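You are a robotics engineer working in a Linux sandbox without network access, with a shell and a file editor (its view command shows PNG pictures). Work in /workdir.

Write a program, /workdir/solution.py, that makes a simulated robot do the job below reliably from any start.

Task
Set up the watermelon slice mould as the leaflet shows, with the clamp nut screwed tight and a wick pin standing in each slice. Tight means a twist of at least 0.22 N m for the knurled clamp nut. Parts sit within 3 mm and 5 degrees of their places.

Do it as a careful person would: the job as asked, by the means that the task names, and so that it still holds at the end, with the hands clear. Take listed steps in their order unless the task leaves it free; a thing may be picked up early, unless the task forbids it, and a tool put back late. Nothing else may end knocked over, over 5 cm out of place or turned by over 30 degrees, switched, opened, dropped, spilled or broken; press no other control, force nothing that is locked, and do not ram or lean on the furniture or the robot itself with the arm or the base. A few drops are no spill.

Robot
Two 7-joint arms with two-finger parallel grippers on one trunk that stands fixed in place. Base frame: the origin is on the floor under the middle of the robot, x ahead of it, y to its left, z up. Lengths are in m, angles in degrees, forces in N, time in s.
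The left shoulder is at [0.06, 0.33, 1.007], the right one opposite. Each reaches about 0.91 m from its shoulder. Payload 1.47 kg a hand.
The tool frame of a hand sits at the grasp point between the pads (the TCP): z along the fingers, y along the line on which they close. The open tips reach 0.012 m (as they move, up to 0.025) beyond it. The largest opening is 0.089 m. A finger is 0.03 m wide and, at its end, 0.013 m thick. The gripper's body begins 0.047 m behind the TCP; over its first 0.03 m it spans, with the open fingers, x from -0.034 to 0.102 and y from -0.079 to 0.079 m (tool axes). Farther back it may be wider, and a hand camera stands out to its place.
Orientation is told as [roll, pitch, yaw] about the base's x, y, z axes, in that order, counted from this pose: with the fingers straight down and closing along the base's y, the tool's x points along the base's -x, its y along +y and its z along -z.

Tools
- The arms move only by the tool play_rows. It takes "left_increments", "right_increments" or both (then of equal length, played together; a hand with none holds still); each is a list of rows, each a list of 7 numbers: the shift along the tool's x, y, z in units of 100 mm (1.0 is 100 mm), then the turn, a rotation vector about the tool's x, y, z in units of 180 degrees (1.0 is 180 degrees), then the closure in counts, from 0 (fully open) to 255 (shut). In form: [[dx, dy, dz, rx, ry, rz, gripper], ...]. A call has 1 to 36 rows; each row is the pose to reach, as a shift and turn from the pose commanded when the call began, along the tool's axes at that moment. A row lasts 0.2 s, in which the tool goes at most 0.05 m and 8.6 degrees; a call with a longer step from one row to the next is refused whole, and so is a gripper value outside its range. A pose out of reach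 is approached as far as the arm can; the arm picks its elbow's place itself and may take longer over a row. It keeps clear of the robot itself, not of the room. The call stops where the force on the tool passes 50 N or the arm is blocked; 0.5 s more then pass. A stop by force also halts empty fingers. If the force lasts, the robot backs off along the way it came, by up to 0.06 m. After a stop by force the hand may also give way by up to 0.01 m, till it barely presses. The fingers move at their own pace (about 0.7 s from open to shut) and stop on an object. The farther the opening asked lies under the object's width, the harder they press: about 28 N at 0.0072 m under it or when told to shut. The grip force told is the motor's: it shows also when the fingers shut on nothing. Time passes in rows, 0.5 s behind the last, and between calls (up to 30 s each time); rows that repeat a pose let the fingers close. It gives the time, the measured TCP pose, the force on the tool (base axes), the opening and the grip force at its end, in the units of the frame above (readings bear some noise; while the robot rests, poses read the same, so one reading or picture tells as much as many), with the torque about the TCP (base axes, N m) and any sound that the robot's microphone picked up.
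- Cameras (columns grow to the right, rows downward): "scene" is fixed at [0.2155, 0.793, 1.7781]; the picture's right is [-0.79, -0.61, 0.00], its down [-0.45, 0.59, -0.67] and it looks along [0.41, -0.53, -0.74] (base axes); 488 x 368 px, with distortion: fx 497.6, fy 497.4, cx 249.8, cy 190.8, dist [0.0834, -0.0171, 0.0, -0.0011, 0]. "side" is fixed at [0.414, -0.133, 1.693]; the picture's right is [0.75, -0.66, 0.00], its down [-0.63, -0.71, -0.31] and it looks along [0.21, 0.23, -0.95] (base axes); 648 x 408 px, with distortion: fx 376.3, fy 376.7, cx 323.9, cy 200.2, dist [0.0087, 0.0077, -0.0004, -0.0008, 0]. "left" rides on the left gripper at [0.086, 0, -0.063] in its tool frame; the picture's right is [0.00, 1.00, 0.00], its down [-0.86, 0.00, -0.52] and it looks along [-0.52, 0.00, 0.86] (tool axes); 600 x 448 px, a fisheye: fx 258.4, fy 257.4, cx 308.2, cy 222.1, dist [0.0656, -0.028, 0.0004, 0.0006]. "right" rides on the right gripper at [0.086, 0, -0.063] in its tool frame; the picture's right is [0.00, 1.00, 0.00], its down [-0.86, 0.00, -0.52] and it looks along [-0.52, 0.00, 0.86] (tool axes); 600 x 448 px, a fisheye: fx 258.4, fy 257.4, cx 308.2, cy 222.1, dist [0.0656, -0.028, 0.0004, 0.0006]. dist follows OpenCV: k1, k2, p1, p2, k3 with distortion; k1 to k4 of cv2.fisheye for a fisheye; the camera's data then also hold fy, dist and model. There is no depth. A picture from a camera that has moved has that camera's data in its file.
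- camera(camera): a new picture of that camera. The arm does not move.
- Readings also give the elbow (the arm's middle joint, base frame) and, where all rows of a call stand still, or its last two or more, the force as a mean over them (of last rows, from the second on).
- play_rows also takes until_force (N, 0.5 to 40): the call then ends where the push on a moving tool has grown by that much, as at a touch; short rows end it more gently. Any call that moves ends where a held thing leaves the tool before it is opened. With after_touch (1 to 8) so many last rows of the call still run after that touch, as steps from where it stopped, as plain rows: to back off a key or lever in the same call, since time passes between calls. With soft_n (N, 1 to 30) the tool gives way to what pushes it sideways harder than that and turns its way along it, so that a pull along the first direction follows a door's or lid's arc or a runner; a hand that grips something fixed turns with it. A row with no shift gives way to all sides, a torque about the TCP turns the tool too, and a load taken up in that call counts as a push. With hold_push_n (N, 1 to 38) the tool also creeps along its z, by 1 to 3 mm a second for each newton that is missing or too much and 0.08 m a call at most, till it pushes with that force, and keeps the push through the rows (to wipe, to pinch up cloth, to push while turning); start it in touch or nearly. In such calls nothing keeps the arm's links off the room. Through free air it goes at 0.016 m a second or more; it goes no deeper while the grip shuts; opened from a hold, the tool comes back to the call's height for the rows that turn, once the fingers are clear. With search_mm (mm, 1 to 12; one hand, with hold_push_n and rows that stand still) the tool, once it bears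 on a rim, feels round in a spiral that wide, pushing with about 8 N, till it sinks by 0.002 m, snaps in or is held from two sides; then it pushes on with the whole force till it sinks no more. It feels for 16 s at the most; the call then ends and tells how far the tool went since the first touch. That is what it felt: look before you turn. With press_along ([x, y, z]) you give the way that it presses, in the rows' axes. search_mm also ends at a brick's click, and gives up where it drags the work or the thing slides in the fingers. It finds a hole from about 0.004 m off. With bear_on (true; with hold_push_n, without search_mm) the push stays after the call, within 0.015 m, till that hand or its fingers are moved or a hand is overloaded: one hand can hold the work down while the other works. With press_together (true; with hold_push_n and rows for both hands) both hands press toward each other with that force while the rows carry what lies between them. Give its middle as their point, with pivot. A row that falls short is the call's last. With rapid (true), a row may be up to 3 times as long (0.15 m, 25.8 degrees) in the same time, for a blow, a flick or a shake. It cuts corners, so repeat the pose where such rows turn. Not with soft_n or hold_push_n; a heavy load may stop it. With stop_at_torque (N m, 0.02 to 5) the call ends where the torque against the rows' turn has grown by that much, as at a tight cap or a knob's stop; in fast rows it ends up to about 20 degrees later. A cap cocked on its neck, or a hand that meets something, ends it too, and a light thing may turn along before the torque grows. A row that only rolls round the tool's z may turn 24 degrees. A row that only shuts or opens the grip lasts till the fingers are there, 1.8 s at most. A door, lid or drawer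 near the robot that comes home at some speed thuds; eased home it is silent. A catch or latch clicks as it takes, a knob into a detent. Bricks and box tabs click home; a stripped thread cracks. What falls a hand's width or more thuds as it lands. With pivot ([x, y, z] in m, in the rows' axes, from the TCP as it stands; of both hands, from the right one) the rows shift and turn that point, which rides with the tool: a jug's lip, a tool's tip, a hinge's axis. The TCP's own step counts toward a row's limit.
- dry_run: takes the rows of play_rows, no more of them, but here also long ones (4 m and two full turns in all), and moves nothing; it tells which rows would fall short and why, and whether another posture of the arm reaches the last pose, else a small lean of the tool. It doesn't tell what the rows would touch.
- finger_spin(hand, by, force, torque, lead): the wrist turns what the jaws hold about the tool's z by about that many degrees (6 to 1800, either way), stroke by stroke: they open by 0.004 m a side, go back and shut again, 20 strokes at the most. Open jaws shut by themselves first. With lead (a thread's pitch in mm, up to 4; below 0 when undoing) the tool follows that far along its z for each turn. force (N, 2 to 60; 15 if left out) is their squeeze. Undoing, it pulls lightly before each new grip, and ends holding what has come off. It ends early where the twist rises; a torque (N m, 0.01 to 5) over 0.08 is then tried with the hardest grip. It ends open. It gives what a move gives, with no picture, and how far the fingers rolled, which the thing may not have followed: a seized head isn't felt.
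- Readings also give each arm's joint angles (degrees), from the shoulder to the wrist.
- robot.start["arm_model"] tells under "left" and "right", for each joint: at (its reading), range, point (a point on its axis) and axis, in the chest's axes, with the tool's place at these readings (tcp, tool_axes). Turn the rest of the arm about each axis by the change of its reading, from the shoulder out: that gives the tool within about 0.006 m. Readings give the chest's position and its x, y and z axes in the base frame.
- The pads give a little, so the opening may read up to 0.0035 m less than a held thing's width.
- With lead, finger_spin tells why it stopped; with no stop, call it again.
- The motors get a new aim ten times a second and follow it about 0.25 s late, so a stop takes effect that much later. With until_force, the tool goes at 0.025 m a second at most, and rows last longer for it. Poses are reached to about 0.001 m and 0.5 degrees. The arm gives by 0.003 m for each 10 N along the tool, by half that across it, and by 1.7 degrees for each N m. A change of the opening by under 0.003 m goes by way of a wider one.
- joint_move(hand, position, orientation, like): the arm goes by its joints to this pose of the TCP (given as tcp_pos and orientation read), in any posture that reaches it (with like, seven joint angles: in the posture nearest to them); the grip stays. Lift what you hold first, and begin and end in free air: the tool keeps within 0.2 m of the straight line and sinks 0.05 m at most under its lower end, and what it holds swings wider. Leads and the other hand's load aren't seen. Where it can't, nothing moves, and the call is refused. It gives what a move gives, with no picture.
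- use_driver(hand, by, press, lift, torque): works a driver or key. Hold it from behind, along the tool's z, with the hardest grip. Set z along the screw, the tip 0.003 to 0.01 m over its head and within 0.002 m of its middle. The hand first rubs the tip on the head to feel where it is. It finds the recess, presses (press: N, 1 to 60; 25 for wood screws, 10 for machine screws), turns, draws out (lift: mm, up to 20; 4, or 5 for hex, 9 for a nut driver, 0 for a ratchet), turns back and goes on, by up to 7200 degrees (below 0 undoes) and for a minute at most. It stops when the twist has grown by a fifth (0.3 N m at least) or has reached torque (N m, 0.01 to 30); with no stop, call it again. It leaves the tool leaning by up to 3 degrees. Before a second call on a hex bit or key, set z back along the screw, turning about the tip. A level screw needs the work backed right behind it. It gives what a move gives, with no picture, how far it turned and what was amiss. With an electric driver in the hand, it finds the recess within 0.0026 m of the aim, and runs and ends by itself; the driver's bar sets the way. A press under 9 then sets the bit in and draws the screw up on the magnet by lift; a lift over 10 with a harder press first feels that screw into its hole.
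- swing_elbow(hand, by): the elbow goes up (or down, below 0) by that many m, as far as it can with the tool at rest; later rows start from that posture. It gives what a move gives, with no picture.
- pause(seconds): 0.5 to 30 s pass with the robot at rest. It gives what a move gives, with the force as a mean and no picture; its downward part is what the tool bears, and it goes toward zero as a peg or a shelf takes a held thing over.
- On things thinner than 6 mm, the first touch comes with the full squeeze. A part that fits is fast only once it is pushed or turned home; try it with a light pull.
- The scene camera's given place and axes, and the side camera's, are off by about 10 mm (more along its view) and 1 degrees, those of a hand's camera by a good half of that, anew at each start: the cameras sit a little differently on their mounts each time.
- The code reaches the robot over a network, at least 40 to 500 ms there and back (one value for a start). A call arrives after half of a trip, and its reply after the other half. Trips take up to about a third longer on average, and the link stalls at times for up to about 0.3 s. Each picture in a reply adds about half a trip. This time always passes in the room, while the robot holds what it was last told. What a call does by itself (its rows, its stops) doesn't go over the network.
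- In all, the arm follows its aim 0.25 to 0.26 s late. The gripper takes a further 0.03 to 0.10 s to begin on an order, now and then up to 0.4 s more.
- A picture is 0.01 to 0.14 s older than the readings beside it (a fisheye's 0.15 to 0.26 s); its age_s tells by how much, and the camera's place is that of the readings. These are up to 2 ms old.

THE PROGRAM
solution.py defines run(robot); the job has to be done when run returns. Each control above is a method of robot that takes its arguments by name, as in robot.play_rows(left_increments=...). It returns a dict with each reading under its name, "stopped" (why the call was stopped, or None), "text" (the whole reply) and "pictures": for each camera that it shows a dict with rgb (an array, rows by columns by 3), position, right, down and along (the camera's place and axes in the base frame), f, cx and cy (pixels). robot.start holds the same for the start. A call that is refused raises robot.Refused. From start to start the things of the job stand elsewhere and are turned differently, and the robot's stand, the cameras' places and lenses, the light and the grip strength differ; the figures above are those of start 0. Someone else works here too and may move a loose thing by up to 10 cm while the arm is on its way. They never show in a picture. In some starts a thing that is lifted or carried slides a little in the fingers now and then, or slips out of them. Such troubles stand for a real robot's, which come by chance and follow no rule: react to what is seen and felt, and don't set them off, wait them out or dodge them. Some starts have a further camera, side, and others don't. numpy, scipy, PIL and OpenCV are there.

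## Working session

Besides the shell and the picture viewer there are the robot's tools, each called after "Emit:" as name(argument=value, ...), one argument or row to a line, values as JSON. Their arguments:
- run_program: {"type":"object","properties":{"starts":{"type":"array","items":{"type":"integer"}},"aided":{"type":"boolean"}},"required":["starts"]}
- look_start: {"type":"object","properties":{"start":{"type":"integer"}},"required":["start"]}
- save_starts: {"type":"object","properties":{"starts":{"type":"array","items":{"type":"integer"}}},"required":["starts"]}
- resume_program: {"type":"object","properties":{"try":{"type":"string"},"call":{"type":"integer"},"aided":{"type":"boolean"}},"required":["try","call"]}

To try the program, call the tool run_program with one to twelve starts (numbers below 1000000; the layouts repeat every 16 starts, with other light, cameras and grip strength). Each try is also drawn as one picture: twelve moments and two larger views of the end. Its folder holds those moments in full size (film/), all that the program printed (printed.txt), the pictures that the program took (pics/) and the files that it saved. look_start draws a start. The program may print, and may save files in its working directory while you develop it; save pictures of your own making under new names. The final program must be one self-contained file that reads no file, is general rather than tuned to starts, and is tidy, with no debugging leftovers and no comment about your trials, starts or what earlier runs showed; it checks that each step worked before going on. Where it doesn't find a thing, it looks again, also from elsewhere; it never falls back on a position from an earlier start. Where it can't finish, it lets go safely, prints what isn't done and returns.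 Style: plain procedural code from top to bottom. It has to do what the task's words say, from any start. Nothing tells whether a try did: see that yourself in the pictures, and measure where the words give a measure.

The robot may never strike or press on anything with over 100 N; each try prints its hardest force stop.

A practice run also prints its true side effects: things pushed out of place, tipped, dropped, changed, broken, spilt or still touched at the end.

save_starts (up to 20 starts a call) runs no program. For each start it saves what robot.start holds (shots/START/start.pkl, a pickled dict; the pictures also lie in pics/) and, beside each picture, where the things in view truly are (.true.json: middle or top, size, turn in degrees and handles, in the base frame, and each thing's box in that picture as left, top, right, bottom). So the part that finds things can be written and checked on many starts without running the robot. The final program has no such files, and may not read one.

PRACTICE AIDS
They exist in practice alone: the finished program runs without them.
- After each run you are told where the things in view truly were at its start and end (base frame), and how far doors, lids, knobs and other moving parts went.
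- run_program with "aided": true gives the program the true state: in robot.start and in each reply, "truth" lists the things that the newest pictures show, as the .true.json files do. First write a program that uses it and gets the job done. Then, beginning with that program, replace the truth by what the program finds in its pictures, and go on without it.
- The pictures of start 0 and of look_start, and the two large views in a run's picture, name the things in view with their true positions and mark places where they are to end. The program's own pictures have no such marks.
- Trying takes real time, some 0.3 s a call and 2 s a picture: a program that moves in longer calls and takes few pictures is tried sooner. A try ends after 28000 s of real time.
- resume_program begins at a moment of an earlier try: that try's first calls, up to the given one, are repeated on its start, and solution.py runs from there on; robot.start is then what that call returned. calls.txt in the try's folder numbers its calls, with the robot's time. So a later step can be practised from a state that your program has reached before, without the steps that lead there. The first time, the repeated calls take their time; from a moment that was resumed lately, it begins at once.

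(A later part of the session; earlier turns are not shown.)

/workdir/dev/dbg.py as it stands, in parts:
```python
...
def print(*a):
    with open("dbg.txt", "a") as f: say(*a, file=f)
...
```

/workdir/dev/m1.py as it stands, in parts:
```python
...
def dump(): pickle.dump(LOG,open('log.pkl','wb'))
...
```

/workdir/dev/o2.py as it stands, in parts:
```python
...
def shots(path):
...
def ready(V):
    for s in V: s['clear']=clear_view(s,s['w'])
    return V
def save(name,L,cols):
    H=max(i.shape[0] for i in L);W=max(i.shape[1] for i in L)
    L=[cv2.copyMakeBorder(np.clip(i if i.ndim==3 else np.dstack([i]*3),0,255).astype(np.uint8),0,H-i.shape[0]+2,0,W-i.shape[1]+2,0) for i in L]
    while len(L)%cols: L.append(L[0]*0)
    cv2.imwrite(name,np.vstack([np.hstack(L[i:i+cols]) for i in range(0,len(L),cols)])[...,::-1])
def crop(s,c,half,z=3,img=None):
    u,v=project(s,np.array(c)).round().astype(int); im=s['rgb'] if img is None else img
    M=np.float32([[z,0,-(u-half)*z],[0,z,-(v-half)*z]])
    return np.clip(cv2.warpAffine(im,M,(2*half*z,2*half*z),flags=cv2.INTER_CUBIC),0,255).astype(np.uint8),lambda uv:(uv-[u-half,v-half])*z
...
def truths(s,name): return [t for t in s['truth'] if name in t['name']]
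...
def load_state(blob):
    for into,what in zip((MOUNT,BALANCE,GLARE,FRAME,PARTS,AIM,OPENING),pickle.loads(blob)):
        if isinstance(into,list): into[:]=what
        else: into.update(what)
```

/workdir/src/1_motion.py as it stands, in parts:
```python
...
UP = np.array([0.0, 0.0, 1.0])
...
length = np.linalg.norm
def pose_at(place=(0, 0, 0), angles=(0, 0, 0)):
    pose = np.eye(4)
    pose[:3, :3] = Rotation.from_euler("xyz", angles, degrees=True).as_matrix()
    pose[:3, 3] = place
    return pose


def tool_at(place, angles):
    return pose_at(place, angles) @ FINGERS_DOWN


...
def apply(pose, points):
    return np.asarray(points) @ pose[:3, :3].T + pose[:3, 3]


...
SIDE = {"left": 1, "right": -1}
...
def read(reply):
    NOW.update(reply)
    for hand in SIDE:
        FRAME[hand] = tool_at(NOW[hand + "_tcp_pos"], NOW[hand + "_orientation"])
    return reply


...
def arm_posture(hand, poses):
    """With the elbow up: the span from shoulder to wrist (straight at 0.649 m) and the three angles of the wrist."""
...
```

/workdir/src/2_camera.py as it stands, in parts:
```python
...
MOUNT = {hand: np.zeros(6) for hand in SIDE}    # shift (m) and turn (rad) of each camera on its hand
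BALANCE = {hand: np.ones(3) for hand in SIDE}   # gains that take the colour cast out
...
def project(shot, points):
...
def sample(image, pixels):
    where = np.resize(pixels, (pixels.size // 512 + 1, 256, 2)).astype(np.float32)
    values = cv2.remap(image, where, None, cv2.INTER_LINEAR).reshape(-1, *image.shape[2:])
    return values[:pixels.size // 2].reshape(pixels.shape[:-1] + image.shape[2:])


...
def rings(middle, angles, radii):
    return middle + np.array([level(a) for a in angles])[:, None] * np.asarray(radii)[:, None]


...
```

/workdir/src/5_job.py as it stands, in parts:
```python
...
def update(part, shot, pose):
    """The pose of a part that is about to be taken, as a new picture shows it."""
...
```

```bash
cd /workdir; show(){ awk -v a="$2" -v n="$3" 'index($0,a){f=1} f&&n-->0' runs/$1/dbg.txt | grep -v "\[pic" | cut -c1-260; echo ----; }; show 025_start412 "PLAN divider 5 c199" 18; show 025_start412 "PLAN divider 5 c284" 14; show 025_start400 "PLAN divider 2 c148" 12;  show 025_start400 "PLAN divider 2 c172" 14; show 025_start400 "PLAN divider 4 c276" 20; show 025_start410 "PLAN divider 1 c81" 20; show 025_start410 "PLAN pin 8 c801" 20
```

```text
PLAN divider 5 c199 t396 left over hold [ 0.  0. 16.] [ -0.  -0. 281.] - [ 0. 21.] [0.639 0.26  0.755] lean 90 
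   then right seat hold [ 0.  0. 36.] [45.  0. 25.] [  0.  10. 210.] [ 0. 15.] [ 0.591 -0.099  0.888] lean 46 
  match [207.] [0.9517]
   update divider true-est [ 0.3 -0.6 -0.5] dyaw 0.0 tilt 90 est 90.0
  match [236.] [0.9449]
   update divider true-est [ 0.2 -0.2 -0.5] dyaw 0.1 tilt 90 est 90.0
   at c206 t410 err [1.3 0.6 0.8] F [0.0, -0.1, 0.1] Mz -0.03 w 0.0692
   shut c207 t412 err [1.9 0.7 3.3] F [-0.1, -0.5, 5.0] Mz -0.04 w 0.0599
   lifted divider true-est [ 0.4 -0.7  0.1] dyaw 0.1 tilt 90 est 90.0
   offered divider true-est [ 0.4 -0.1  0.5] dyaw -0.1 tilt 46 est 45.7
  ## call 214 heard: thud | stopped in row 4 (left hand): the held thing left the tool; the commanded pose is now the measured one
Trying again: stopped in row 4 (left hand): the held thing left the tool; the commanded pose is now the measured one
!! TROUBLE c215 t429 [([102, -115, 1], -175.0, 90)]
Not set down: there is no room for the divider
----
PLAN divider 5 c284 t584 right over hold [ 0.  0. 16.] [ -0.  -0. 134.] - [ 0. 21.] [ 0.729 -0.182  0.74 ] lean 90 
   then left seat hold [ 0.  0. 36.] [ 45.  -0. 205.] [  0. -10. 210.] [-0. 15.] [ 0.609 -0.137  0.888] lean 46 
  match [208.] [0.976]
   update divider true-est [ 0.1  0.  -0. ] dyaw -0.7 tilt 90 est 90.0
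  match [233.] [0.9657]
   update divider true-est [ 0.3  0.1 -0. ] dyaw -1.0 tilt 90 est 90.0
   at c292 t602 err [0.1 0.5 1.3] F [-0.9, -0.7, -0.2] Mz -0.01 w 0.069
   shut c293 t604 err [0.8 0.6 3.8] F [1.0, -0.1, 4.3] Mz -0.01 w 0.0601
   lifted divider true-est [ 0.4 -0.6  0.7] dyaw 0.0 tilt 90 est 90.0
  ## call 295 heard: thud | stopped in row 6 (right hand): the held thing left the tool; the commanded pose is now the measured one
Trying again: stopped in row 6 (right hand): the held thing left the tool; the commanded pose is now the measured one
----
PLAN divider 2 c148 t346 left over hold [ 0.  0. 16.] [ -0.  -0. 164.] - [15. 21.] [0.64  0.196 0.74 ] lean 90 
   then right seat hold [ 0.  0. 36.] [45. -0. 25.] [  0.  30. 150.] [-6. 15.] [ 0.651 -0.097  0.89 ] lean 52 
  match [212.] [0.967]
   update divider true-est [0.6 0.4 0.3] dyaw -0.2 tilt 90 est 90.0
  match [251.] [0.9522]
   update divider true-est [0.3 0.2 0.3] dyaw 0.3 tilt 90 est 90.0
   at c155 t364 err [ 0.5 -0.1  0. ] F [-0.6, -0.1, -0.1] Mz 0.01 w 0.0688
   shut c156 t366 err [ 4.  -0.4  7.5] F [0.2, 0.0, 12.2] Mz 0.01 w 0.0
Trying again: the divider is not between the fingers
----
PLAN divider 2 c172 t403 left over hold [ 0.  0. 16.] [ -0.  -0. 166.] - [15. 21.] [0.643 0.195 0.74 ] lean 90 
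   then right seat hold [ 0.  0. 36.] [45. -0. 25.] [  0.  30. 150.] [-6. 15.] [ 0.651 -0.097  0.89 ] lean 52 
  match [214.] [0.972]
   update divider true-est [0.6 0.5 0.3] dyaw 0.3 tilt 90 est 90.0
  match [249.] [0.9679]
   update divider true-est [0.9 0.2 0.3] dyaw 0.5 tilt 90 est 90.0
   at c179 t421 err [ 0.7 -0.4  1.6] F [-1.7, 0.1, 3.2] Mz 0.04 w 0.0696
   shut c180 t423 err [ 1.6 -1.7  4.3] F [0.2, -1.0, 6.0] Mz 0.01 w 0.0597
   lifted divider true-est [ 1.1 -0.8  1. ] dyaw 0.5 tilt 90 est 89.7
  ## call 182 heard: thud | stopped in row 24 (left hand): the held thing left the tool; the commanded pose is now the measured one
Trying again: stopped in row 24 (left hand): the held thing left the tool; the commanded pose is now the measured one
----
PLAN divider 4 c276 t645 left over hold [ 0.  0. 16.] [ -0.  -0. 287.] - [ 0. 21.] [0.702 0.316 0.754] lean 90 
   then right seat hold [ 0.  0. 36.] [ 45. -15. 385.] [  0.  35. 270.] [ 0. 15.] [0.657 0.005 0.896] lean 66 
  match [201.] [0.8259]
   update divider true-est [-0.   0.4 -0.2] dyaw 0.2 tilt 90 est 90.0
  match [229.] [0.8428]
   update divider true-est [-0.   0.5 -0.2] dyaw 0.1 tilt 90 est 90.0
   at c283 t660 err [ 0.4 -0.1  1.1] F [-0.5, -0.5, 2.7] Mz -0.04 w 0.0692
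   shut c284 t662 err [ 1.1 -0.   3.4] F [-1.3, 0.7, 6.0] Mz 0.01 w 0.06
   lifted divider true-est [-0.5  0.6  0.3] dyaw 0.1 tilt 90 est 90.1
   offered divider true-est [ 0.2  0.3 -0.3] dyaw 0.6 tilt 66 est 65.9
  ## call 290 right hand out of reach, approached as far as the arm can: row 17 (row 17: the arm would meet the other arm; short by 0.011 m and 6.0 degrees) | stopped in row 18 (right hand): the force on the tool changed by as much as was asked (hand on the ot
   at c290 t686 err [  1.5 -22.6  17.3] F [0.8, -0.4, -0.5] Mz -0.09 w 0.0175
  ## call 291 right hand out of reach, approached as far as the arm can: row 1 (row 1: the arm is stretched; short by 0.002 m and 8.0 degrees)
  ## call 292 right hand out of reach, approached as far as the arm can: row 1 (row 1: the arm is stretched; short by 0.001 m and 7.0 degrees)
Trying again: the right hand fell short
!! TROUBLE c293 t688 [([-36, -91, 167], -5.0, 65), ([210, 114, 0], 36.0, 99), ([-146, -592, -738], -53.0, 90)]
Not set down: there is no room for the divider
----
PLAN divider 1 c81 t180 left over hold [ 0.  0. 16.] [ -0.  24. 269.] - [-15.  21.] [0.656 0.048 0.762] lean 119 
   then right seat hold [ 0.  0. 36.] [ 47.   1. 384.] [  0. -10. 270.] [-0. 15.] [ 0.581 -0.052  0.889] lean 48 
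  match [167.] [0.6587]
   update divider true-est [ 0.5 -1.1 -1.2] dyaw 0.5 tilt 113 est 119.1
  match [192.] [0.6302]
   update divider true-est [ 0.3 -1.8 -1.2] dyaw 0.0 tilt 113 est 119.1
   at c88 t195 err [-0.4 -0.4  0.9] F [-0.3, 0.4, 0.0] Mz -0.01 w 0.0688
   shut c89 t196 err [-0.3 -0.8  1.9] F [0.8, -0.9, 2.3] Mz 0.0 w 0.0598
   lifted divider true-est [-0.4 -2.  -0.7] dyaw 0.0 tilt 113 est 119.0
   offered divider true-est [ 1.1 -1.3  0.7] dyaw 0.4 tilt 42 est 48.6
   at c94 t217 err [-80.  -36.4  -1.5] F [-0.7, -1.1, 0.3] Mz -0.03 w 0.0175
Trying again: the right hand fell short
!! TROUBLE c96 t218 [([-43, 3, 166], 32.0, 42)]
Not set down: there is no room for the divider
  ## call 98 heard: thud
  ## call 99 heard: thud, thud
----
PLAN pin 8 c801 t1898 left over hold [ 0.  0. 24.] [  0.  10. 174.] - [ 0. 24.] [0.548 0.17  0.745] lean 90 
   then right seat hold [ 0.  0. 55.] [ 50.  -1. 361.] [  0.  10. 225.] [-0. 19.] [ 0.6   -0.247  0.89 ] lean 51 
  match [47.] [1.]
   update pin true-est [ 1.6 -0.2 -0.4] dyaw -0.3 tilt 90 est 90.1
  match [57.] [0.9123]
   update pin true-est [ 1.4 -0.  -0.4] dyaw -0.3 tilt 90 est 90.1
   at c808 t1914 err [ 7.2 -4.1  0.5] F [-0.5, -1.1, 3.3] Mz -0.03 w 0.0119
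   shut c809 t1915 err [ 7.3 -3.3 -0. ] F [-0.3, 1.8, 3.2] Mz -0.01 w 0.0029
   lifted pin true-est [ 1.   0.3 -1. ] dyaw 6.7 tilt 87 est 90.1
   offered pin true-est [-0.1 -1.6  0.1] dyaw 2.6 tilt 48 est 50.9
   at c814 t1936 err [0.4 1.2 1.4] F [-0.8, -0.3, 0.2] Mz -0.01 w 0.0281
  ## call 815 right hand out of reach, approached as far as the arm can: row 3 (row 3: the arm is stretched; short by 0.008 m and 0.0 degrees)
Trying again: the right hand fell short
!! TROUBLE c816 t1937 [([-37, -205, 173], 116.0, 48)]
  ## call 819 left hand out of reach, approached as far as the arm can: row 1
  elbow [33.3, 51.8, 12.9, 64.3, 47.3, 38.8, -93.7] [0.1 0.1 0.8]
Not set down: joint_move was refused: it found no way there; nothing moved
----
```

```bash
cd /workdir; show(){ awk -v a="$2" -v n="$3" 'index($0,a){f=1} f&&n-->0' runs/$1/dbg.txt | grep -v "\[pic" | cut -c1-230; echo ----; }; show 025_start407 "PLAN pin 8 c412" 11; show 025_start407 "PLAN pin 8 c440" 9; show 025_start407 "PLAN pin 8 c539" 18;  show 025_start407 "PLAN pin 8 c573" 11; show 025_start407 "PLAN pin 8 c646" 11; show 025_start407 "PLAN pin 10 c732" 16; show 025_start407 "PLAN pin 13 c880" 10;  show 025_start412 "PLAN pin 8 c510" 14; show 025_start410 "PLAN pin 8 c735" 28
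```

```text
PLAN pin 8 c412 t992 right over hold [ 0.  0. 24.] [ -0.   4. 334.] - [-14.  24.] [0.529 0.03  0.744] lean 89 
   then left seat hold [ 0.  0. 55.] [ 43.  -1. 206.] [  0. -10. 210.] [-4. 19.] [ 0.608 -0.036  0.887] lean 43 
  ## call 413 left hand out of reach, approached as far as the arm can: row 1
  elbow [46.2, 34.5, -18.6, 91.9, 22.2, 53.9, 100.9] [-0.8  0.3  0.1]
  match [18.] [0.8889]
   update pin true-est [ 0.1 -0.1  0.6] dyaw -0.3 tilt 90 est 89.2
  match [18.] [0.9444]
   update pin true-est [-0.1 -0.3  0.6] dyaw 0.2 tilt 90 est 89.2
   at c420 t1018 err [0.5 1.4 0. ] F [0.3, 0.1, 1.2] Mz 0.02 w 0.0115
----
PLAN pin 8 c440 t1065 right over hold [0. 0. 6.] [ -0.  15. 334.] - [-10.  22.] [0.529 0.03  0.745] lean 90 
   then left seat hold [ 0.  0. 55.] [ 38.  13. 182.] [  0. -10. 210.] [-4. 19.] [ 0.606 -0.138  0.887] lean 44 
  ## call 441 left hand out of reach, approached as far as the arm can: row 1
  elbow [47.1, 34.5, -19.9, 92.6, 23.2, 53.4, 100.1] [ 0.2  1.  -2.4]
  match [13.] [0.8462]
   update pin true-est [ 0.4 -0.1  0.4] dyaw -0.7 tilt 90 est 89.9
  match [5.] [0.6]
----
PLAN pin 8 c539 t1339 right over hold [0. 0. 6.] [  0.   1. 154.] - [10. 22.] [0.529 0.03  0.743] lean 89 
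   then left seat hold [ 0.  0. 55.] [ 45.  -0. 155.] [  0. -10. 210.] [-4. 19.] [0.631 0.159 0.888] lean 46 
  ## call 540 left hand out of reach, approached as far as the arm can: row 1
  elbow [40.2, 33.5, -11.5, 91.7, 16.9, 53.3, 103.8] [4.1 1.1 3.7]
  match [53.] [0.8679]
   update pin true-est [ 0.9 -0.6  1. ] dyaw 0.3 tilt 90 est 89.0
  match [65.] [0.8]
   update pin true-est [ 0.7 -0.5  1. ] dyaw 0.4 tilt 90 est 89.0
   at c547 t1363 err [2.2 2.  0.8] F [-0.6, 0.0, -1.0] Mz 0.0 w 0.0095
   shut c548 t1364 err [2.2 2.  0.8] F [-0.7, 0.3, -0.6] Mz -0.02 w 0.0028
   lifted pin true-est [ 1.3 -1.   1.4] dyaw 1.4 tilt 89 est 89.0
   offered pin true-est [-0.3 -0.2  2.2] dyaw 4.7 tilt 46 est 45.7
   at c553 t1379 err [4.  1.  4.3] F [1.3, 0.3, 0.2] Mz 0.03 w 0.0277
Trying again: the pin was not handed over
!! TROUBLE c555 t1380 [([0, 101, 173], 32.0, 46)]
----
PLAN pin 8 c573 t1426 left over hold [ 0.  0. 24.] [  0.  10. 186.] - [ 0. 24.] [0.547 0.234 0.744] lean 90 
   then right seat hold [ 0.  0. 55.] [50. -3. 27.] [  0.  20. 210.] [-8. 19.] [ 0.635 -0.096  0.891] lean 54 
  match [47.] [0.9787]
   update pin true-est [1.3 0.2 0.5] dyaw 0.1 tilt 90 est 89.8
  match [57.] [0.9123]
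   update pin true-est [1.6 0.2 0.5] dyaw 0.3 tilt 90 est 89.8
   at c580 t1442 err [4.5 0.6 3.9] F [0.3, 0.0, 0.3] Mz -0.02 w 0.0116
   shut c581 t1444 err [4.5 0.5 4.1] F [-0.4, -1.3, 1.0] Mz -0.01 w 0.0
Trying again: the pin is not between the fingers
----
PLAN pin 8 c646 t1596 left over hold [ 0.  0. 24.] [ -0.  -1. 270.] - [ 0. 24.] [0.558 0.25  0.744] lean 89 
   then right seat hold [ 0.  0. 55.] [45. -0. 25.] [  0.  20. 210.] [-8. 19.] [ 0.596 -0.097  0.889] lean 48 
  match [35.] [0.8571]
   update pin true-est [-0.3 -1.   0.3] dyaw 1.1 tilt 90 est 89.4
  match [25.] [0.92]
   update pin true-est [-0.  -1.3  0.3] dyaw 0.2 tilt 90 est 89.4
   at c653 t1612 err [3.7 0.7 4.7] F [-0.2, 0.1, -0.3] Mz 0.01 w 0.0121
   shut c654 t1613 err [3.8 0.7 4.9] F [-0.4, 0.0, 0.5] Mz 0.01 w 0.0001
Trying again: the pin is not between the fingers
----
PLAN pin 10 c732 t1780 left over hold [ 0.  0. 24.] [ -0.   0. 270.] - [ 0. 24.] [0.558 0.249 0.745] lean 90 
   then right seat hold [ 0.  0. 55.] [45.  0. 25.] [  0.  15. 210.] [-4. 19.] [ 0.593 -0.098  0.888] lean 47 
  match [37.] [0.8919]
   update pin true-est [-0.3 -0.8  0.5] dyaw 1.2 tilt 90 est 90.3
  match [22.] [0.7727]
   update pin true-est [-0.3 -1.1  0.5] dyaw 0.9 tilt 90 est 90.3
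   at c739 t1798 err [-0.6  1.   0.7] F [-0.6, 0.7, 0.7] Mz -0.01 w 0.0116
   shut c740 t1799 err [-0.6  1.   0.8] F [0.8, 1.1, -0.3] Mz 0.0 w 0.0027
   lifted pin true-est [ 0.2 -0.9 -0.1] dyaw 0.9 tilt 90 est 90.3
   offered pin true-est [-0.4 -0.1  1. ] dyaw 0.5 tilt 46 est 46.8
   at c745 t1815 err [ 0.8  0.4 -1.2] F [0.6, 0.7, -0.9] Mz -0.02 w 0.0275
   shut c746 t1816 err [ 0.7  0.8 -0.7] F [-0.3, 0.6, 0.4] Mz 0.02 w 0.0113
   handed pin true-est [ 0.5 -0.6  0.3] dyaw 0.6 tilt 47 est 46.7
----
PLAN pin 13 c880 t2122 left mat hold [ 0.  0. 24.] [ -0.  12. 119.] [ -0.  15. 180.] [ 0. 24.] [ 0.656 -0.062  0.743] lean 87 (array([0.785, 0.28 , 0.745]), 90)
  match [29.] [0.8621]
   update pin true-est [-0.6  1.4  0.3] dyaw -0.2 tilt 90 est 86.6
  match [22.] [0.7727]
   update pin true-est [-0.7  1.5  0.3] dyaw -0.2 tilt 90 est 86.6
   at c887 t2155 err [ 0.6 -0.8  0. ] F [-0.6, 0.4, -0.8] Mz -0.02 w 0.0117
Trying again: the pin is not between the fingers
----
PLAN pin 8 c510 t1044 left over hold [ 0.  0. 24.] [ -0.  20. 188.] - [-8. 24.] [0.802 0.126 0.745] lean 90 
   then right seat hold [ 0.  0. 55.] [ 35.   4. 329.] [  0.  20. 210.] [-8. 19.] [0.611 0.19  0.885] lean 38 
  match [22.] [0.9091]
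   update pin true-est [-0.1  0.   0.3] dyaw -0.3 tilt 90 est 89.8
  match [21.] [0.9048]
   update pin true-est [-1.1 -0.2  0.3] dyaw -0.5 tilt 90 est 89.8
   at c517 t1062 err [-0.2 -0.   0.8] F [-0.4, 0.0, 1.9] Mz 0.01 w 0.0116
   shut c518 t1063 err [-0.2  0.4  0.4] F [-0.3, -0.1, 2.0] Mz -0.01 w 0.0025
   lifted pin true-est [-1.1 -0.3  0.4] dyaw 1.5 tilt 89 est 89.8
   offered pin true-est [-0.8 -0.5  1.3] dyaw -7.5 tilt 38 est 38.2
   at c525 t1080 err [ 0.6 -0.  -0.6] F [1.2, -0.2, -0.1] Mz 0.01 w 0.0274
   shut c526 t1081 err [ 0.5 -0.1 -0.6] F [-0.2, 1.1, -0.2] Mz -0.02 w 0.0118
----
PLAN pin 8 c735 t1772 right over hold [ 0.  0. 24.] [-15.   1. 171.] - [-14.  24.] [ 0.646 -0.17   0.746] lean 91 
   then left seat hold [ 0.  0. 55.] [ 45.  15. 180.] [  0.  10. 195.] [-4. 19.] [ 0.595 -0.291  0.887] lean 44 
  match [26.] [0.7308]
   update pin true-est [-2.   1.9 -0.5] dyaw 0.7 tilt 90 est 90.5
  match [26.] [0.6154]
   update pin true-est [-2.2  1.9 -0.5] dyaw 1.0 tilt 90 est 90.5
   at c742 t1792 err [ 0.4 -0.4  0.9] F [1.8, -0.4, 1.4] Mz -0.05 w 0.0118
   shut c743 t1793 err [ 0.  -0.5 -0.2] F [0.2, -1.0, 0.2] Mz -0.02 w 0.0028
   lifted pin true-est [-1.5  1.  -0.6] dyaw 2.0 tilt 84 est 90.6
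   offered pin true-est [0.4 1.9 0.2] dyaw -1.9 tilt 38 est 44.0
   at c750 t1808 err [ 0.1 -0.2  0. ] F [0.1, 1.0, -0.1] Mz -0.01 w 0.028
   shut c751 t1810 err [ 0.3 -0.   0. ] F [0.6, 0.7, 0.8] Mz 0.0 w 0.012
   handed pin true-est [-0.1  1.4  0.2] dyaw -1.8 tilt 43 est 44.1
   pan [ 0.6349 -0.07    0.7389] 0.06 [([0.635, -0.07, 0.768], -90.0)]
   hover pin true-est [0.5 0.2 1.8] dyaw 2.1 tilt 1 est 0.4
   down 31.7 c758 t1822 err [ 2.7 -2.2  0. ] F [-1.1, -0.1, 1.1] Mz -0.01 w 0.0116
!! blocked
   down 30.6 c760 t1825 err [ 3.3 -2.9  0. ] F [0.1, -0.1, 0.3] Mz 0.0 w 0.0116
!! blocked
   down 30.5 c762 t1827 err [ 3.  -2.8  0. ] F [0.0, 0.3, 0.2] Mz 0.0 w 0.0116
!! blocked
   down 27.4 c764 t1830 err [ 3.2 -3.9  0. ] F [0.1, 0.1, 0.9] Mz -0.03 w 0.0116
!! blocked
   down 13.7 c766 t1833 err [ 3.8 -2.5  0. ] F [-0.1, 0.5, 0.9] Mz -0.02 w 0.0116
!! blocked
----
```

```bash
cd /workdir; cat > dev/calls.py <<'EOF'
import pickle,sys,numpy as np
L=pickle.load(open('runs/%s/log.pkl'%sys.argv[1],'rb'))
for spec in sys.argv[2:]:
    a,b=map(int,spec.split('-'))
    for i in range(a,b+1):
        n,d=L[i]
        if n.startswith('snap'): print(i,n); continue
        A=d['args']; h=A.get('hand') or ('left' if 'left_increments' in A else 'right'); rows=A.get(h+'_increments')
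        t=[l for l in d["text"].split("\n") if not l.startswith(("left_", "right_", "time", "chest", "left joints", "right joints", "stops so far"))]
        print(i,n,h,'t%.1f'%d['time'],('%d rows last %s'%(len(rows),(np.array(rows[-1])*[100,100,100,180,180,180,1]).round(0).astype(int).tolist()) if rows else A),{k:v for k,v in A.items() if rows and 'incr' not in k},d[h+'_tcp_pos'],d[h+'_orientation'],d[h+'_joint angles'],'F',d[h+'_contact_force'],'w',d[h+'_grip_width'],' | '.join(t)[:int(__import__('os').environ.get('W',150))])
    print()
EOF
python3 dev/calls.py 025_start407 412-415 574-581 884-887
```

```text
412 snap camera
413 swing_elbow left t1000.9 {'hand': 'left', 'by': 0.2} {} [0.5751, -0.01, 0.8469] [-0.1, -7.9, -97.0] [46.2, 34.5, -18.6, 91.9, 22.2, 53.9, 100.9] F [0.0, 0.2, -0.3] w 0.0277 left hand out of reach, approached as far as the arm can: row 1
414 play_rows left t1004.6 14 rows last [411, -161, -191, 6, 7, 83, 175] {} [0.4698, 0.4406, 0.9772] [0.0, 0.0, -179.9] [21.0, -10.7, -34.0, 124.8, -6.6, 64.4, -9.5] F [-0.6, 0.4, -0.1] w 0.0277 
415 play_rows right t1010.5 23 rows last [70, -305, 150, 6, 1, -154, 221] {} [0.5377, 0.0229, 0.8293] [-0.2, 4.2, -26.1] [15.4, 36.3, 24.6, 92.8, -12.9, 56.3, -110.5] F [0.4, 0.4, 0.6] w 0.0115 

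574 play_rows left t1430.7 1 rows last [-3, 0, -23, 0, 0, 0, 175] {} [0.6085, 0.2285, 0.8738] [0.0, -7.8, -74.4] [17.6, 20.5, -10.4, 107.5, 14.1, 50.1, 104.7] F [-0.7, -0.5, -0.4] w 0.0277 
575 play_rows left t1435.2 18 rows last [26, -35, 38, -2, 13, 99, 221] {} [0.5698, 0.2376, 0.8329] [-0.2, 10.1, -173.4] [12.0, 14.4, -1.0, 125.9, -6.0, 30.3, 22.6] F [-0.3, 0.0, -0.6] w 0.0116 
576 snap camera
577 play_rows left t1438.2 3 rows last [-5, 0, 30, 0, 0, 0, 221] {'until_force': 8} [0.5714, 0.2359, 0.8024] [-0.3, 10.0, -172.9] [12.5, 18.6, -1.4, 126.0, -6.6, 26.1, 24.0] F [0.2, 0.8, -0.5] w 0.0116 
578 snap camera
579 play_rows left t1440.5 1 rows last [-4, 0, 22, 0, 0, 0, 221] {'until_force': 8} [0.5717, 0.2341, 0.7795] [-0.3, 10.0, -172.9] [12.9, 21.9, -1.7, 126.0, -7.1, 22.9, 24.7] F [0.1, 0.0, 0.7] w 0.0116 
580 play_rows left t1442.3 5 rows last [-2, 0, 11, 0, 0, 0, 221] {'until_force': 6} [0.5708, 0.2362, 0.769] [-0.3, 10.0, -172.9] [12.7, 23.2, -1.9, 126.3, -7.3, 21.2, 24.7] F [0.3, 0.0, 0.3] w 0.0116 
581 play_rows left t1443.5 1 rows last [0, 0, 0, 0, 0, 0, 255] {} [0.5708, 0.2361, 0.7692] [-0.2, 10.0, -173.4] [12.5, 23.1, -1.7, 126.3, -7.2, 21.2, 24.2] F [-0.4, -1.3, 1.0] w 0.0 

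884 play_rows left t2151.4 3 rows last [-5, 0, 30, 0, 0, 0, 221] {'until_force': 8} [0.6419, -0.0367, 0.8013] [0.2, 12.0, 119.2] [18.1, 47.6, 17.2, 80.4, -8.9, 43.4, -26.1] F [-0.2, 0.0, -0.6] w 0.0117 
885 snap camera
886 play_rows left t2153.8 1 rows last [-4, 0, 22, 0, 0, 0, 221] {'until_force': 8} [0.6432, -0.0394, 0.7785] [0.2, 12.0, 119.2] [18.7, 50.3, 16.7, 79.7, -9.3, 41.4, -25.9] F [0.2, 0.4, 1.0] w 0.0117 
887 play_rows left t2155.2 5 rows last [-2, 0, 11, 0, 0, 0, 221] {'until_force': 6} [0.6429, -0.0383, 0.7777] [0.2, 12.0, 119.2] [18.6, 50.2, 16.7, 79.9, -9.3, 41.4, -26.0] F [-0.6, 0.4, -0.8] w 0.0117 stopped in row 3 (left hand): the force on the tool changed by as much as was asked; the commanded pose now lies on the row's line, as far along as th
```

```bash
cd /workdir; cp -r src src_bak2; cat dev/o2.py; cat dev/p2.py | head -50; cat > /tmp/a.py <<'EOF'
exec(open('dev/o2.py').read())
import glob
rows=[]
for f in glob.glob('runs/02[45]*/log.pkl'):
    L=pickle.load(open(f,'rb'))
    for n,d in L[1:]:
        if n!='play_rows': continue
        for h in SIDE:
            if h+'_increments' in d['args']:
                T=tool_at(d[h+'_tcp_pos'],d[h+'_orientation']); s=arm_posture(h,T); J=d[h+'_joint angles']; rows.append((s[0],J[3],s[3]*-SIDE[h],J[6],J[2]))
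R=np.array(rows)
for lo in np.arange(0.28,0.66,0.02):
    m=(R[:,0]>=lo)&(R[:,0]<lo+0.02)
    if m.any(): print('%.2f'%lo,m.sum(),np.percentile(R[m,1],[0,50,100]))
e=(R[:,2]-R[:,3]+180)%360-180; print(np.percentile(abs(e),[50,90,99,100]), np.percentile(R[:,3],[0,100]))
print(L[0][1]['arm_model']['left'].keys() if isinstance(L[0][1]['arm_model']['left'],dict) else '', [j['range'] for j in L[0][1]['arm_model']['left']['joints']])
EOF
python3 /tmp/a.py
```

```text
import glob,pickle,time,sys
for f in sorted(glob.glob('src/[0-9]_*.py')): exec(open(f).read())
np.set_printoptions(precision=4,suppress=True,linewidth=200)
def shots(path):
    L=pickle.load(open(path,'rb')); last={}; out=[]
    for n,(tag,r) in enumerate(L):
        last.update(r)
        if tag.startswith('snap'):
            for c,p in r['pictures'].items():
                if c in SIDE:
                    s=dict(p,hand=c,tool=tool_at(last[c+'_tcp_pos'],last[c+'_orientation']),rgb=p['rgb'].astype(np.float32),tag=tag,truth=last.get('truth'),n=n,w=last[c+'_grip_width'],
                           tools={h:tool_at(last[h+'_tcp_pos'],last[h+'_orientation']) for h in SIDE},time=last['time'],state=r.get('state'))
                    out.append(s)
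    return out
def ready(V):
    for s in V: s['clear']=clear_view(s,s['w'])
    return V
def save(name,L,cols):
    H=max(i.shape[0] for i in L);W=max(i.shape[1] for i in L)
    L=[cv2.copyMakeBorder(np.clip(i if i.ndim==3 else np.dstack([i]*3),0,255).astype(np.uint8),0,H-i.shape[0]+2,0,W-i.shape[1]+2,0) for i in L]
    while len(L)%cols: L.append(L[0]*0)
    cv2.imwrite(name,np.vstack([np.hstack(L[i:i+cols]) for i in range(0,len(L),cols)])[...,::-1])
def crop(s,c,half,z=3,img=None):
    u,v=project(s,np.array(c)).round().astype(int); im=s['rgb'] if img is None else img
    M=np.float32([[z,0,-(u-half)*z],[0,z,-(v-half)*z]])
    return np.clip(cv2.warpAffine(im,M,(2*half*z,2*half*z),flags=cv2.INTER_CUBIC),0,255).astype(np.uint8),lambda uv:(uv-[u-half,v-half])*z
def dots(im,uv,col,r=1):
    for u,v in np.reshape(uv,(-1,2)): cv2.circle(im,(int(round(u*16)),int(round(v*16))),int(r*16),col,-1,cv2.LINE_AA,4)
def truths(s,name): return [t for t in s['truth'] if name in t['name']]
def reset():
    for h in SIDE: MOUNT[h]=np.zeros(6); BALANCE[h]=np.ones(3)
    GLARE['rim']=0.
def tpose(t): return pose_at([*t['centre'][:2],t['foot_top_z'][0]],[0,0,t['yaw']])
def setup(k):
    C=pickle.load(open('v/cal.pkl','rb'))[k]; MOUNT.update(C[0]); BALANCE.update(C[1]); GLARE.update(C[2])
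    FRAME.update(pan=C[3],board=C[3],room=np.eye(4)); PARTS[:]=[dict(kind=kd,on='board',pose=p) for kd in STORES for p in STORES[kd]]
def overlay(s,part,pose,half=50,z=4):
    im,f=crop(s,middle_of(part['kind'],pose),half,z); P,N,e=outline_edges(s,part['kind'],pose,height_map(part),look_alikes(s,part),3)
    uv=project(s,P); ok=np.isfinite(e); dots(im,f(uv[ok]),(255,255,0),1); dots(im,f(uv[~ok]),(0,0,255),1); dots(im,f(uv[ok]+N[ok]*e[ok,None]),(255,0,255),1); return im
def load_state(blob):
    for into,what in zip((MOUNT,BALANCE,GLARE,FRAME,PARTS,AIM,OPENING),pickle.loads(blob)):
        if isinstance(into,list): into[:]=what
        else: into.update(what)
exec(open('dev/o2.py').read())
LOG=[0]
src=open('dev/dbg.py').read(); exec(src[src.index('def dbgplan'):src.index('def dbgtrouble')])
LAY={0:((0.685,0.08),(0.609,0.356),(0.842,-0.103)),1:((0.635,0.03),(0.64,0.418),(0.539,-0.13)),2:((0.685,-0.02),(0.673,0.364),(0.853,0.194)),3:((0.635,0.08),(0.551,0.327),(0.808,0.281)),4:((0.635,0.08),(0.722,0.264),(0.836,0.206)),5:((0.635,0.03),(0.798,0.27),(0.561,0.151)),6:((0.635,0.03),(0.799,0.214),(0.733,0.254)),7:((0.635,0.08),(0.582,0.354),(0.731,-0.192)),8:((0.635,0.08),(0.721,0.256),(0.777,-0.167)),9:((0.635,0.08),(0.556,0.34),(0.70,-0.223)),10:((0.635,-0.07),(0.753,-0.024),(0.54,-0.319)),11:((0.735,0.08),(0.677,0.305),(0.859,0.178)),12:((0.635,0.08),(0.778,-0.062),(0.535,-0.186)),13:((0.635,0.13),(0.578,0.256),(0.784,-0.084)),14:((0.635,0.13),(0.725,0.426),(0.695,-0.138)),15:((0.685,0.13),(0.807,-0.064),(0.686,-0.192))}
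def scene(k,done=0):
    pan,core,nut=LAY[k]; FRAME.update(pan=pose_at([*pan,0.739]),board=pose_at([*pan,0.739]),room=np.eye(4))
    PARTS[:] = [dict(kind=kind, seat=seat, failed=[], on="board" if kind in STORES else "room", pose=STORES[kind][i] if kind in STORES else pose_at([*(core if kind=='core' else nut),0.739],[0,0,17])) for kind in SEATS for i, seat in enumerate(SEATS[kind])]
    for p in PARTS[:done]: seat_it(p)
def seat_it(p): p.update(on='pan',pose=p['seat'] if p['kind']!='nut' else pose_at(0.047*UP))
0.28 2 [151. 151. 151.]
0.32 1 [141.6 141.6 141.6]
0.34 2 [136.4  136.55 136.7 ]
0.36 41 [131.3 132.3 135.9]
0.38 48 [125.5  127.55 131.7 ]
0.40 274 [120.1 125.4 127.3]
0.42 165 [117.5 119.3 122.7]
0.44 127 [112.5 115.6 117.9]
0.46 548 [107.5 109.3 113.6]
0.48 402 [102.  105.7 107.9]
0.50 404 [ 95.7  99.1 102.3]
0.52 399 [89.7 93.2 96.6]
0.54 657 [82.7 86.2 92.4]
0.56 439 [74.7 78.8 83.9]
0.58 437 [67.2 71.9 76.4]
0.60 581 [57.  64.3 68.7]
0.62 334 [42.1 54.6 57.9]
0.64 334 [19.5 35.7 42.8]
[ 4.4907 12.2304 25.2197 85.4435] [-175.9  164.7]Traceback (most recent call last):
  File "/tmp/a.py", line 16, in <module>
    print(L[0][1]['arm_model']['left'].keys() if isinstance(L[0][1]['arm_model']['left'],dict) else '', [j['range'] for j in L[0][1]['arm_model']['left']['joints']])
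                                                                                                                             ~~~~~~~~~~~~~~~~~~~~~~~~~~~~^^^^^^^^^^
KeyError: 'joints'
```

```bash
cd /workdir; cat > dev/c1.py <<'EOF'
exec(open('dev/o2.py').read())
import os
# collect close views of standing cores
out=[]
for run in ['025_start405','025_start400','025_start407','025_start412','025_start410','025_start404']+['024_start%d'%k for k in range(400,412)]:
    V=shots('runs/%s/log.pkl'%run)
    for s in V:
        T=truths(s,'core') if s['truth'] else []
        if not T or s['n']<28: continue
        t=T[0]; c=np.array(t['centre'])
        d=length(s['tool'][:3,3]-c)
        load_state(s['state']) if s['state'] else None
        if d<0.095 and s['w']>0.04 and abs(c[2]-0.755)<0.012 and t['tilt'] in (0,180) and s['state']:
            out.append((run,s,t,dict(MOUNT),dict(BALANCE),d))
print(len(out)); pickle.dump(out,open('v/cores.pkl','wb'))
for o in out: print(o[0],o[1]['n'],o[2]['tilt'],round(o[5],3),end=' | ')
EOF
python3 dev/c1.py; python3 - <<'EOF'
exec(open('dev/o2.py').read())
O=pickle.load(open('v/cores.pkl','rb')); L=[]
for run,s,t,M,B,d in O:
    if d<0.065 and (run.startswith('025')) and len(L)<12:
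        MOUNT.update(M); im,f=crop(s,np.array(t['centre'])+0.016*UP,45,4); cv2.putText(im,'%s %d'%(run[-3:],t['tilt']),(5,20),0,0.6,(255,255,0),2); L.append(im)
save('v/a.png',L,4)
EOF
```

```text
70
025_start405 33 0 0.081 | 025_start405 36 0 0.082 | 025_start405 38 0 0.051 | 025_start405 93 180 0.08 | 025_start405 95 180 0.051 | 025_start400 33 0 0.081 | 025_start400 36 0 0.081 | 025_start400 38 0 0.051 | 025_start400 65 0 0.081 | 025_start400 68 0 0.081 | 025_start400 70 0 0.05 | 025_start407 33 0 0.078 | 025_start407 37 0 0.08 | 025_start407 39 0 0.05 | 025_start407 67 0 0.081 | 025_start407 70 0 0.083 | 025_start407 72 0 0.052 | 025_start412 33 0 0.083 | 025_start412 36 0 0.082 | 025_start412 38 0 0.052 | 025_start410 33 0 0.081 | 025_start410 36 0 0.08 | 025_start410 38 0 0.051 | 025_start404 32 0 0.081 | 025_start404 35 0 0.079 | 025_start404 37 0 0.049 | 024_start400 33 0 0.081 | 024_start400 36 0 0.082 | 024_start400 38 0 0.051 | 024_start401 33 0 0.082 | 024_start401 36 0 0.084 | 024_start401 39 0 0.084 | 024_start401 41 0 0.053 | 024_start401 61 0 0.083 | 024_start401 64 0 0.084 | 024_start401 67 0 0.084 | 024_start401 69 0 0.055 | 024_start403 34 0 0.08 | 024_start403 37 0 0.083 | 024_start403 39 0 0.053 | 024_start404 32 0 0.081 | 024_start404 34 0 0.051 | 024_start405 33 0 0.082 | 024_start405 36 0 0.082 | 024_start405 38 0 0.053 | 024_start406 32 0 0.081 | 024_start406 35 0 0.081 | 024_start406 37 0 0.051 | 024_start407 33 0 0.078 | 024_start407 52 0 0.082 | 024_start407 55 0 0.082 | 024_start407 57 0 0.053 | 024_start407 76 0 0.082 | 024_start407 79 0 0.084 | 024_start407 81 0 0.053 | 024_start407 100 0 0.082 | 024_start407 103 0 0.083 | 024_start407 105 0 0.052 | 024_start408 53 0 0.082 | 024_start408 56 0 0.082 | 024_start408 58 0 0.053 | 024_start409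 33 0 0.082 | 024_start409 36 0 0.082 | 024_start409 38 0 0.052 | 024_start410 33 0 0.081 | 024_start410 37 0 0.08 | 024_start410 39 0 0.051 | 024_start411 32 0 0.083 | 024_start411 35 0 0.082 | 024_start411 37 0 0.054 | 
```

View /workdir/v/a.png

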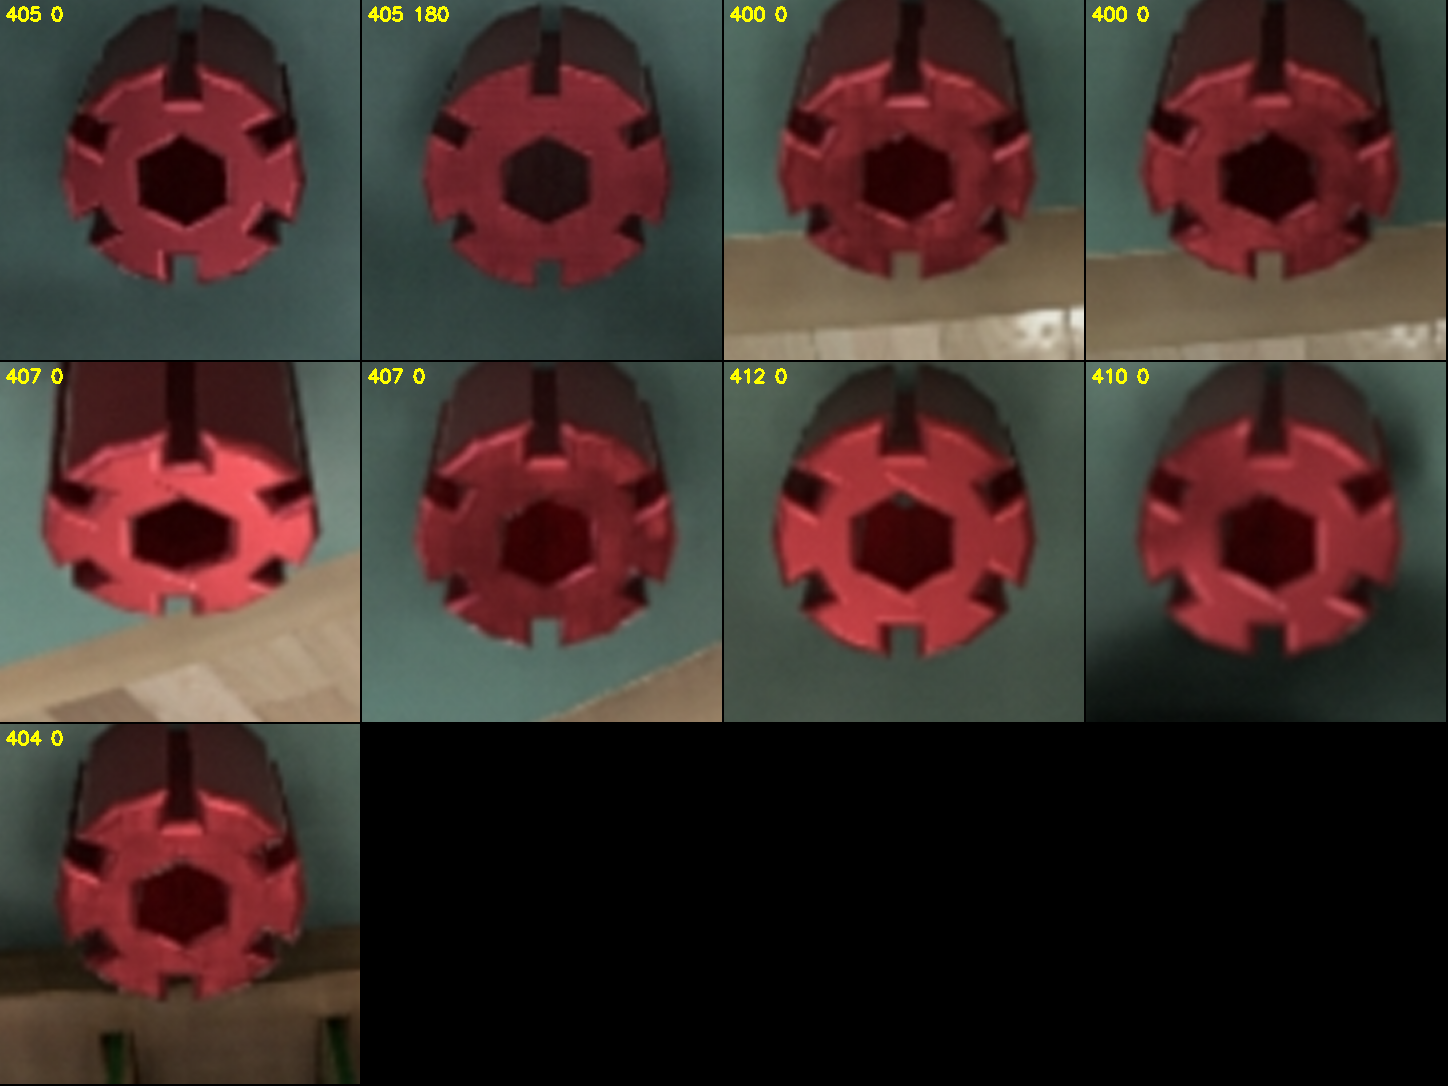

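```bash
cd /workdir; cat > dev/c2.py <<'EOF'
exec(open('dev/o2.py').read())
O=pickle.load(open('v/cores.pkl','rb'))
def feat(shot,pose):
    red=np.log(cv2.GaussianBlur(shot['rgb'][...,0],(0,0),0.7)+8)
    ridges=cv2.morphologyEx(red,cv2.MORPH_TOPHAT,cv2.getStructuringElement(cv2.MORPH_ELLIPSE,(5,5)))
    pts=apply(pose,rings(0.032*UP,range(0,360,2),np.arange(0.0065,0.0135,0.0004)))
    v=sample(ridges,project(shot,pts)).ravel()
    R=sample(red,project(shot,apply(pose,rings(0.032*UP,range(0,360,3),[0.0095]))))
    return np.percentile(v,[50,95,99]),np.exp(np.median(R))-8
for run,s,t,M,B,d in O:
    MOUNT.update(M); BALANCE.update(B); ready([s])
    pose=pose_at([*t['centre'][:2],t['centre'][2]-0.016],[0,0,t['yaw']])
    if d<0.065 or t['tilt']: print(run,s['n'],t['tilt'],round(d,2),*feat(s,pose))
EOF
python3 dev/c2.py
```

```text
025_start405 38 0 0.05 [0.002  0.0924 0.1924] 129.51646
025_start405 93 180 0.08 [0.0025 0.0301 0.0471] 112.9353
025_start405 95 180 0.05 [0.0021 0.0327 0.055 ] 113.686646
025_start400 38 0 0.05 [0.0055 0.0846 0.2118] 107.72834
025_start400 70 0 0.05 [0.0035 0.0671 0.1351] 116.143585
025_start407 39 0 0.05 [0.0014 0.0605 0.118 ] 211.0576
025_start407 72 0 0.05 [0.0019 0.0675 0.17  ] 106.27376
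025_start412 38 0 0.05 [0.0011 0.042  0.0781] 168.10191
025_start410 38 0 0.05 [0.001  0.089  0.1293] 143.06876
025_start404 37 0 0.05 [0.0047 0.0693 0.1279] 142.40195
024_start400 38 0 0.05 [0.0039 0.0633 0.121 ] 121.45184
024_start401 41 0 0.05 [0.004  0.071  0.1864] 121.486786
024_start401 69 0 0.05 [0.003  0.0607 0.1656] 113.34005
024_start403 39 0 0.05 [0.0041 0.0601 0.1891] 105.21014
024_start404 34 0 0.05 [0.004  0.0632 0.1121] 150.23001
024_start405 38 0 0.05 [0.0016 0.0955 0.172 ] 131.18506
024_start406 37 0 0.05 [0.0033 0.0566 0.1234] 132.644
024_start407 57 0 0.05 [0.0036 0.059  0.1118] 145.08224
024_start407 81 0 0.05 [0.0036 0.0652 0.1547] 139.0003
024_start407 105 0 0.05 [0.0036 0.066  0.1742] 98.15758
024_start408 58 0 0.05 [0.0024 0.0595 0.1528] 129.35822
024_start409 38 0 0.05 [0.0019 0.0539 0.093 ] 166.12756
024_start410 39 0 0.05 [0.0008 0.0871 0.143 ] 142.60031
024_start411 37 0 0.05 [0.0052 0.0762 0.216 ] 105.96527
```

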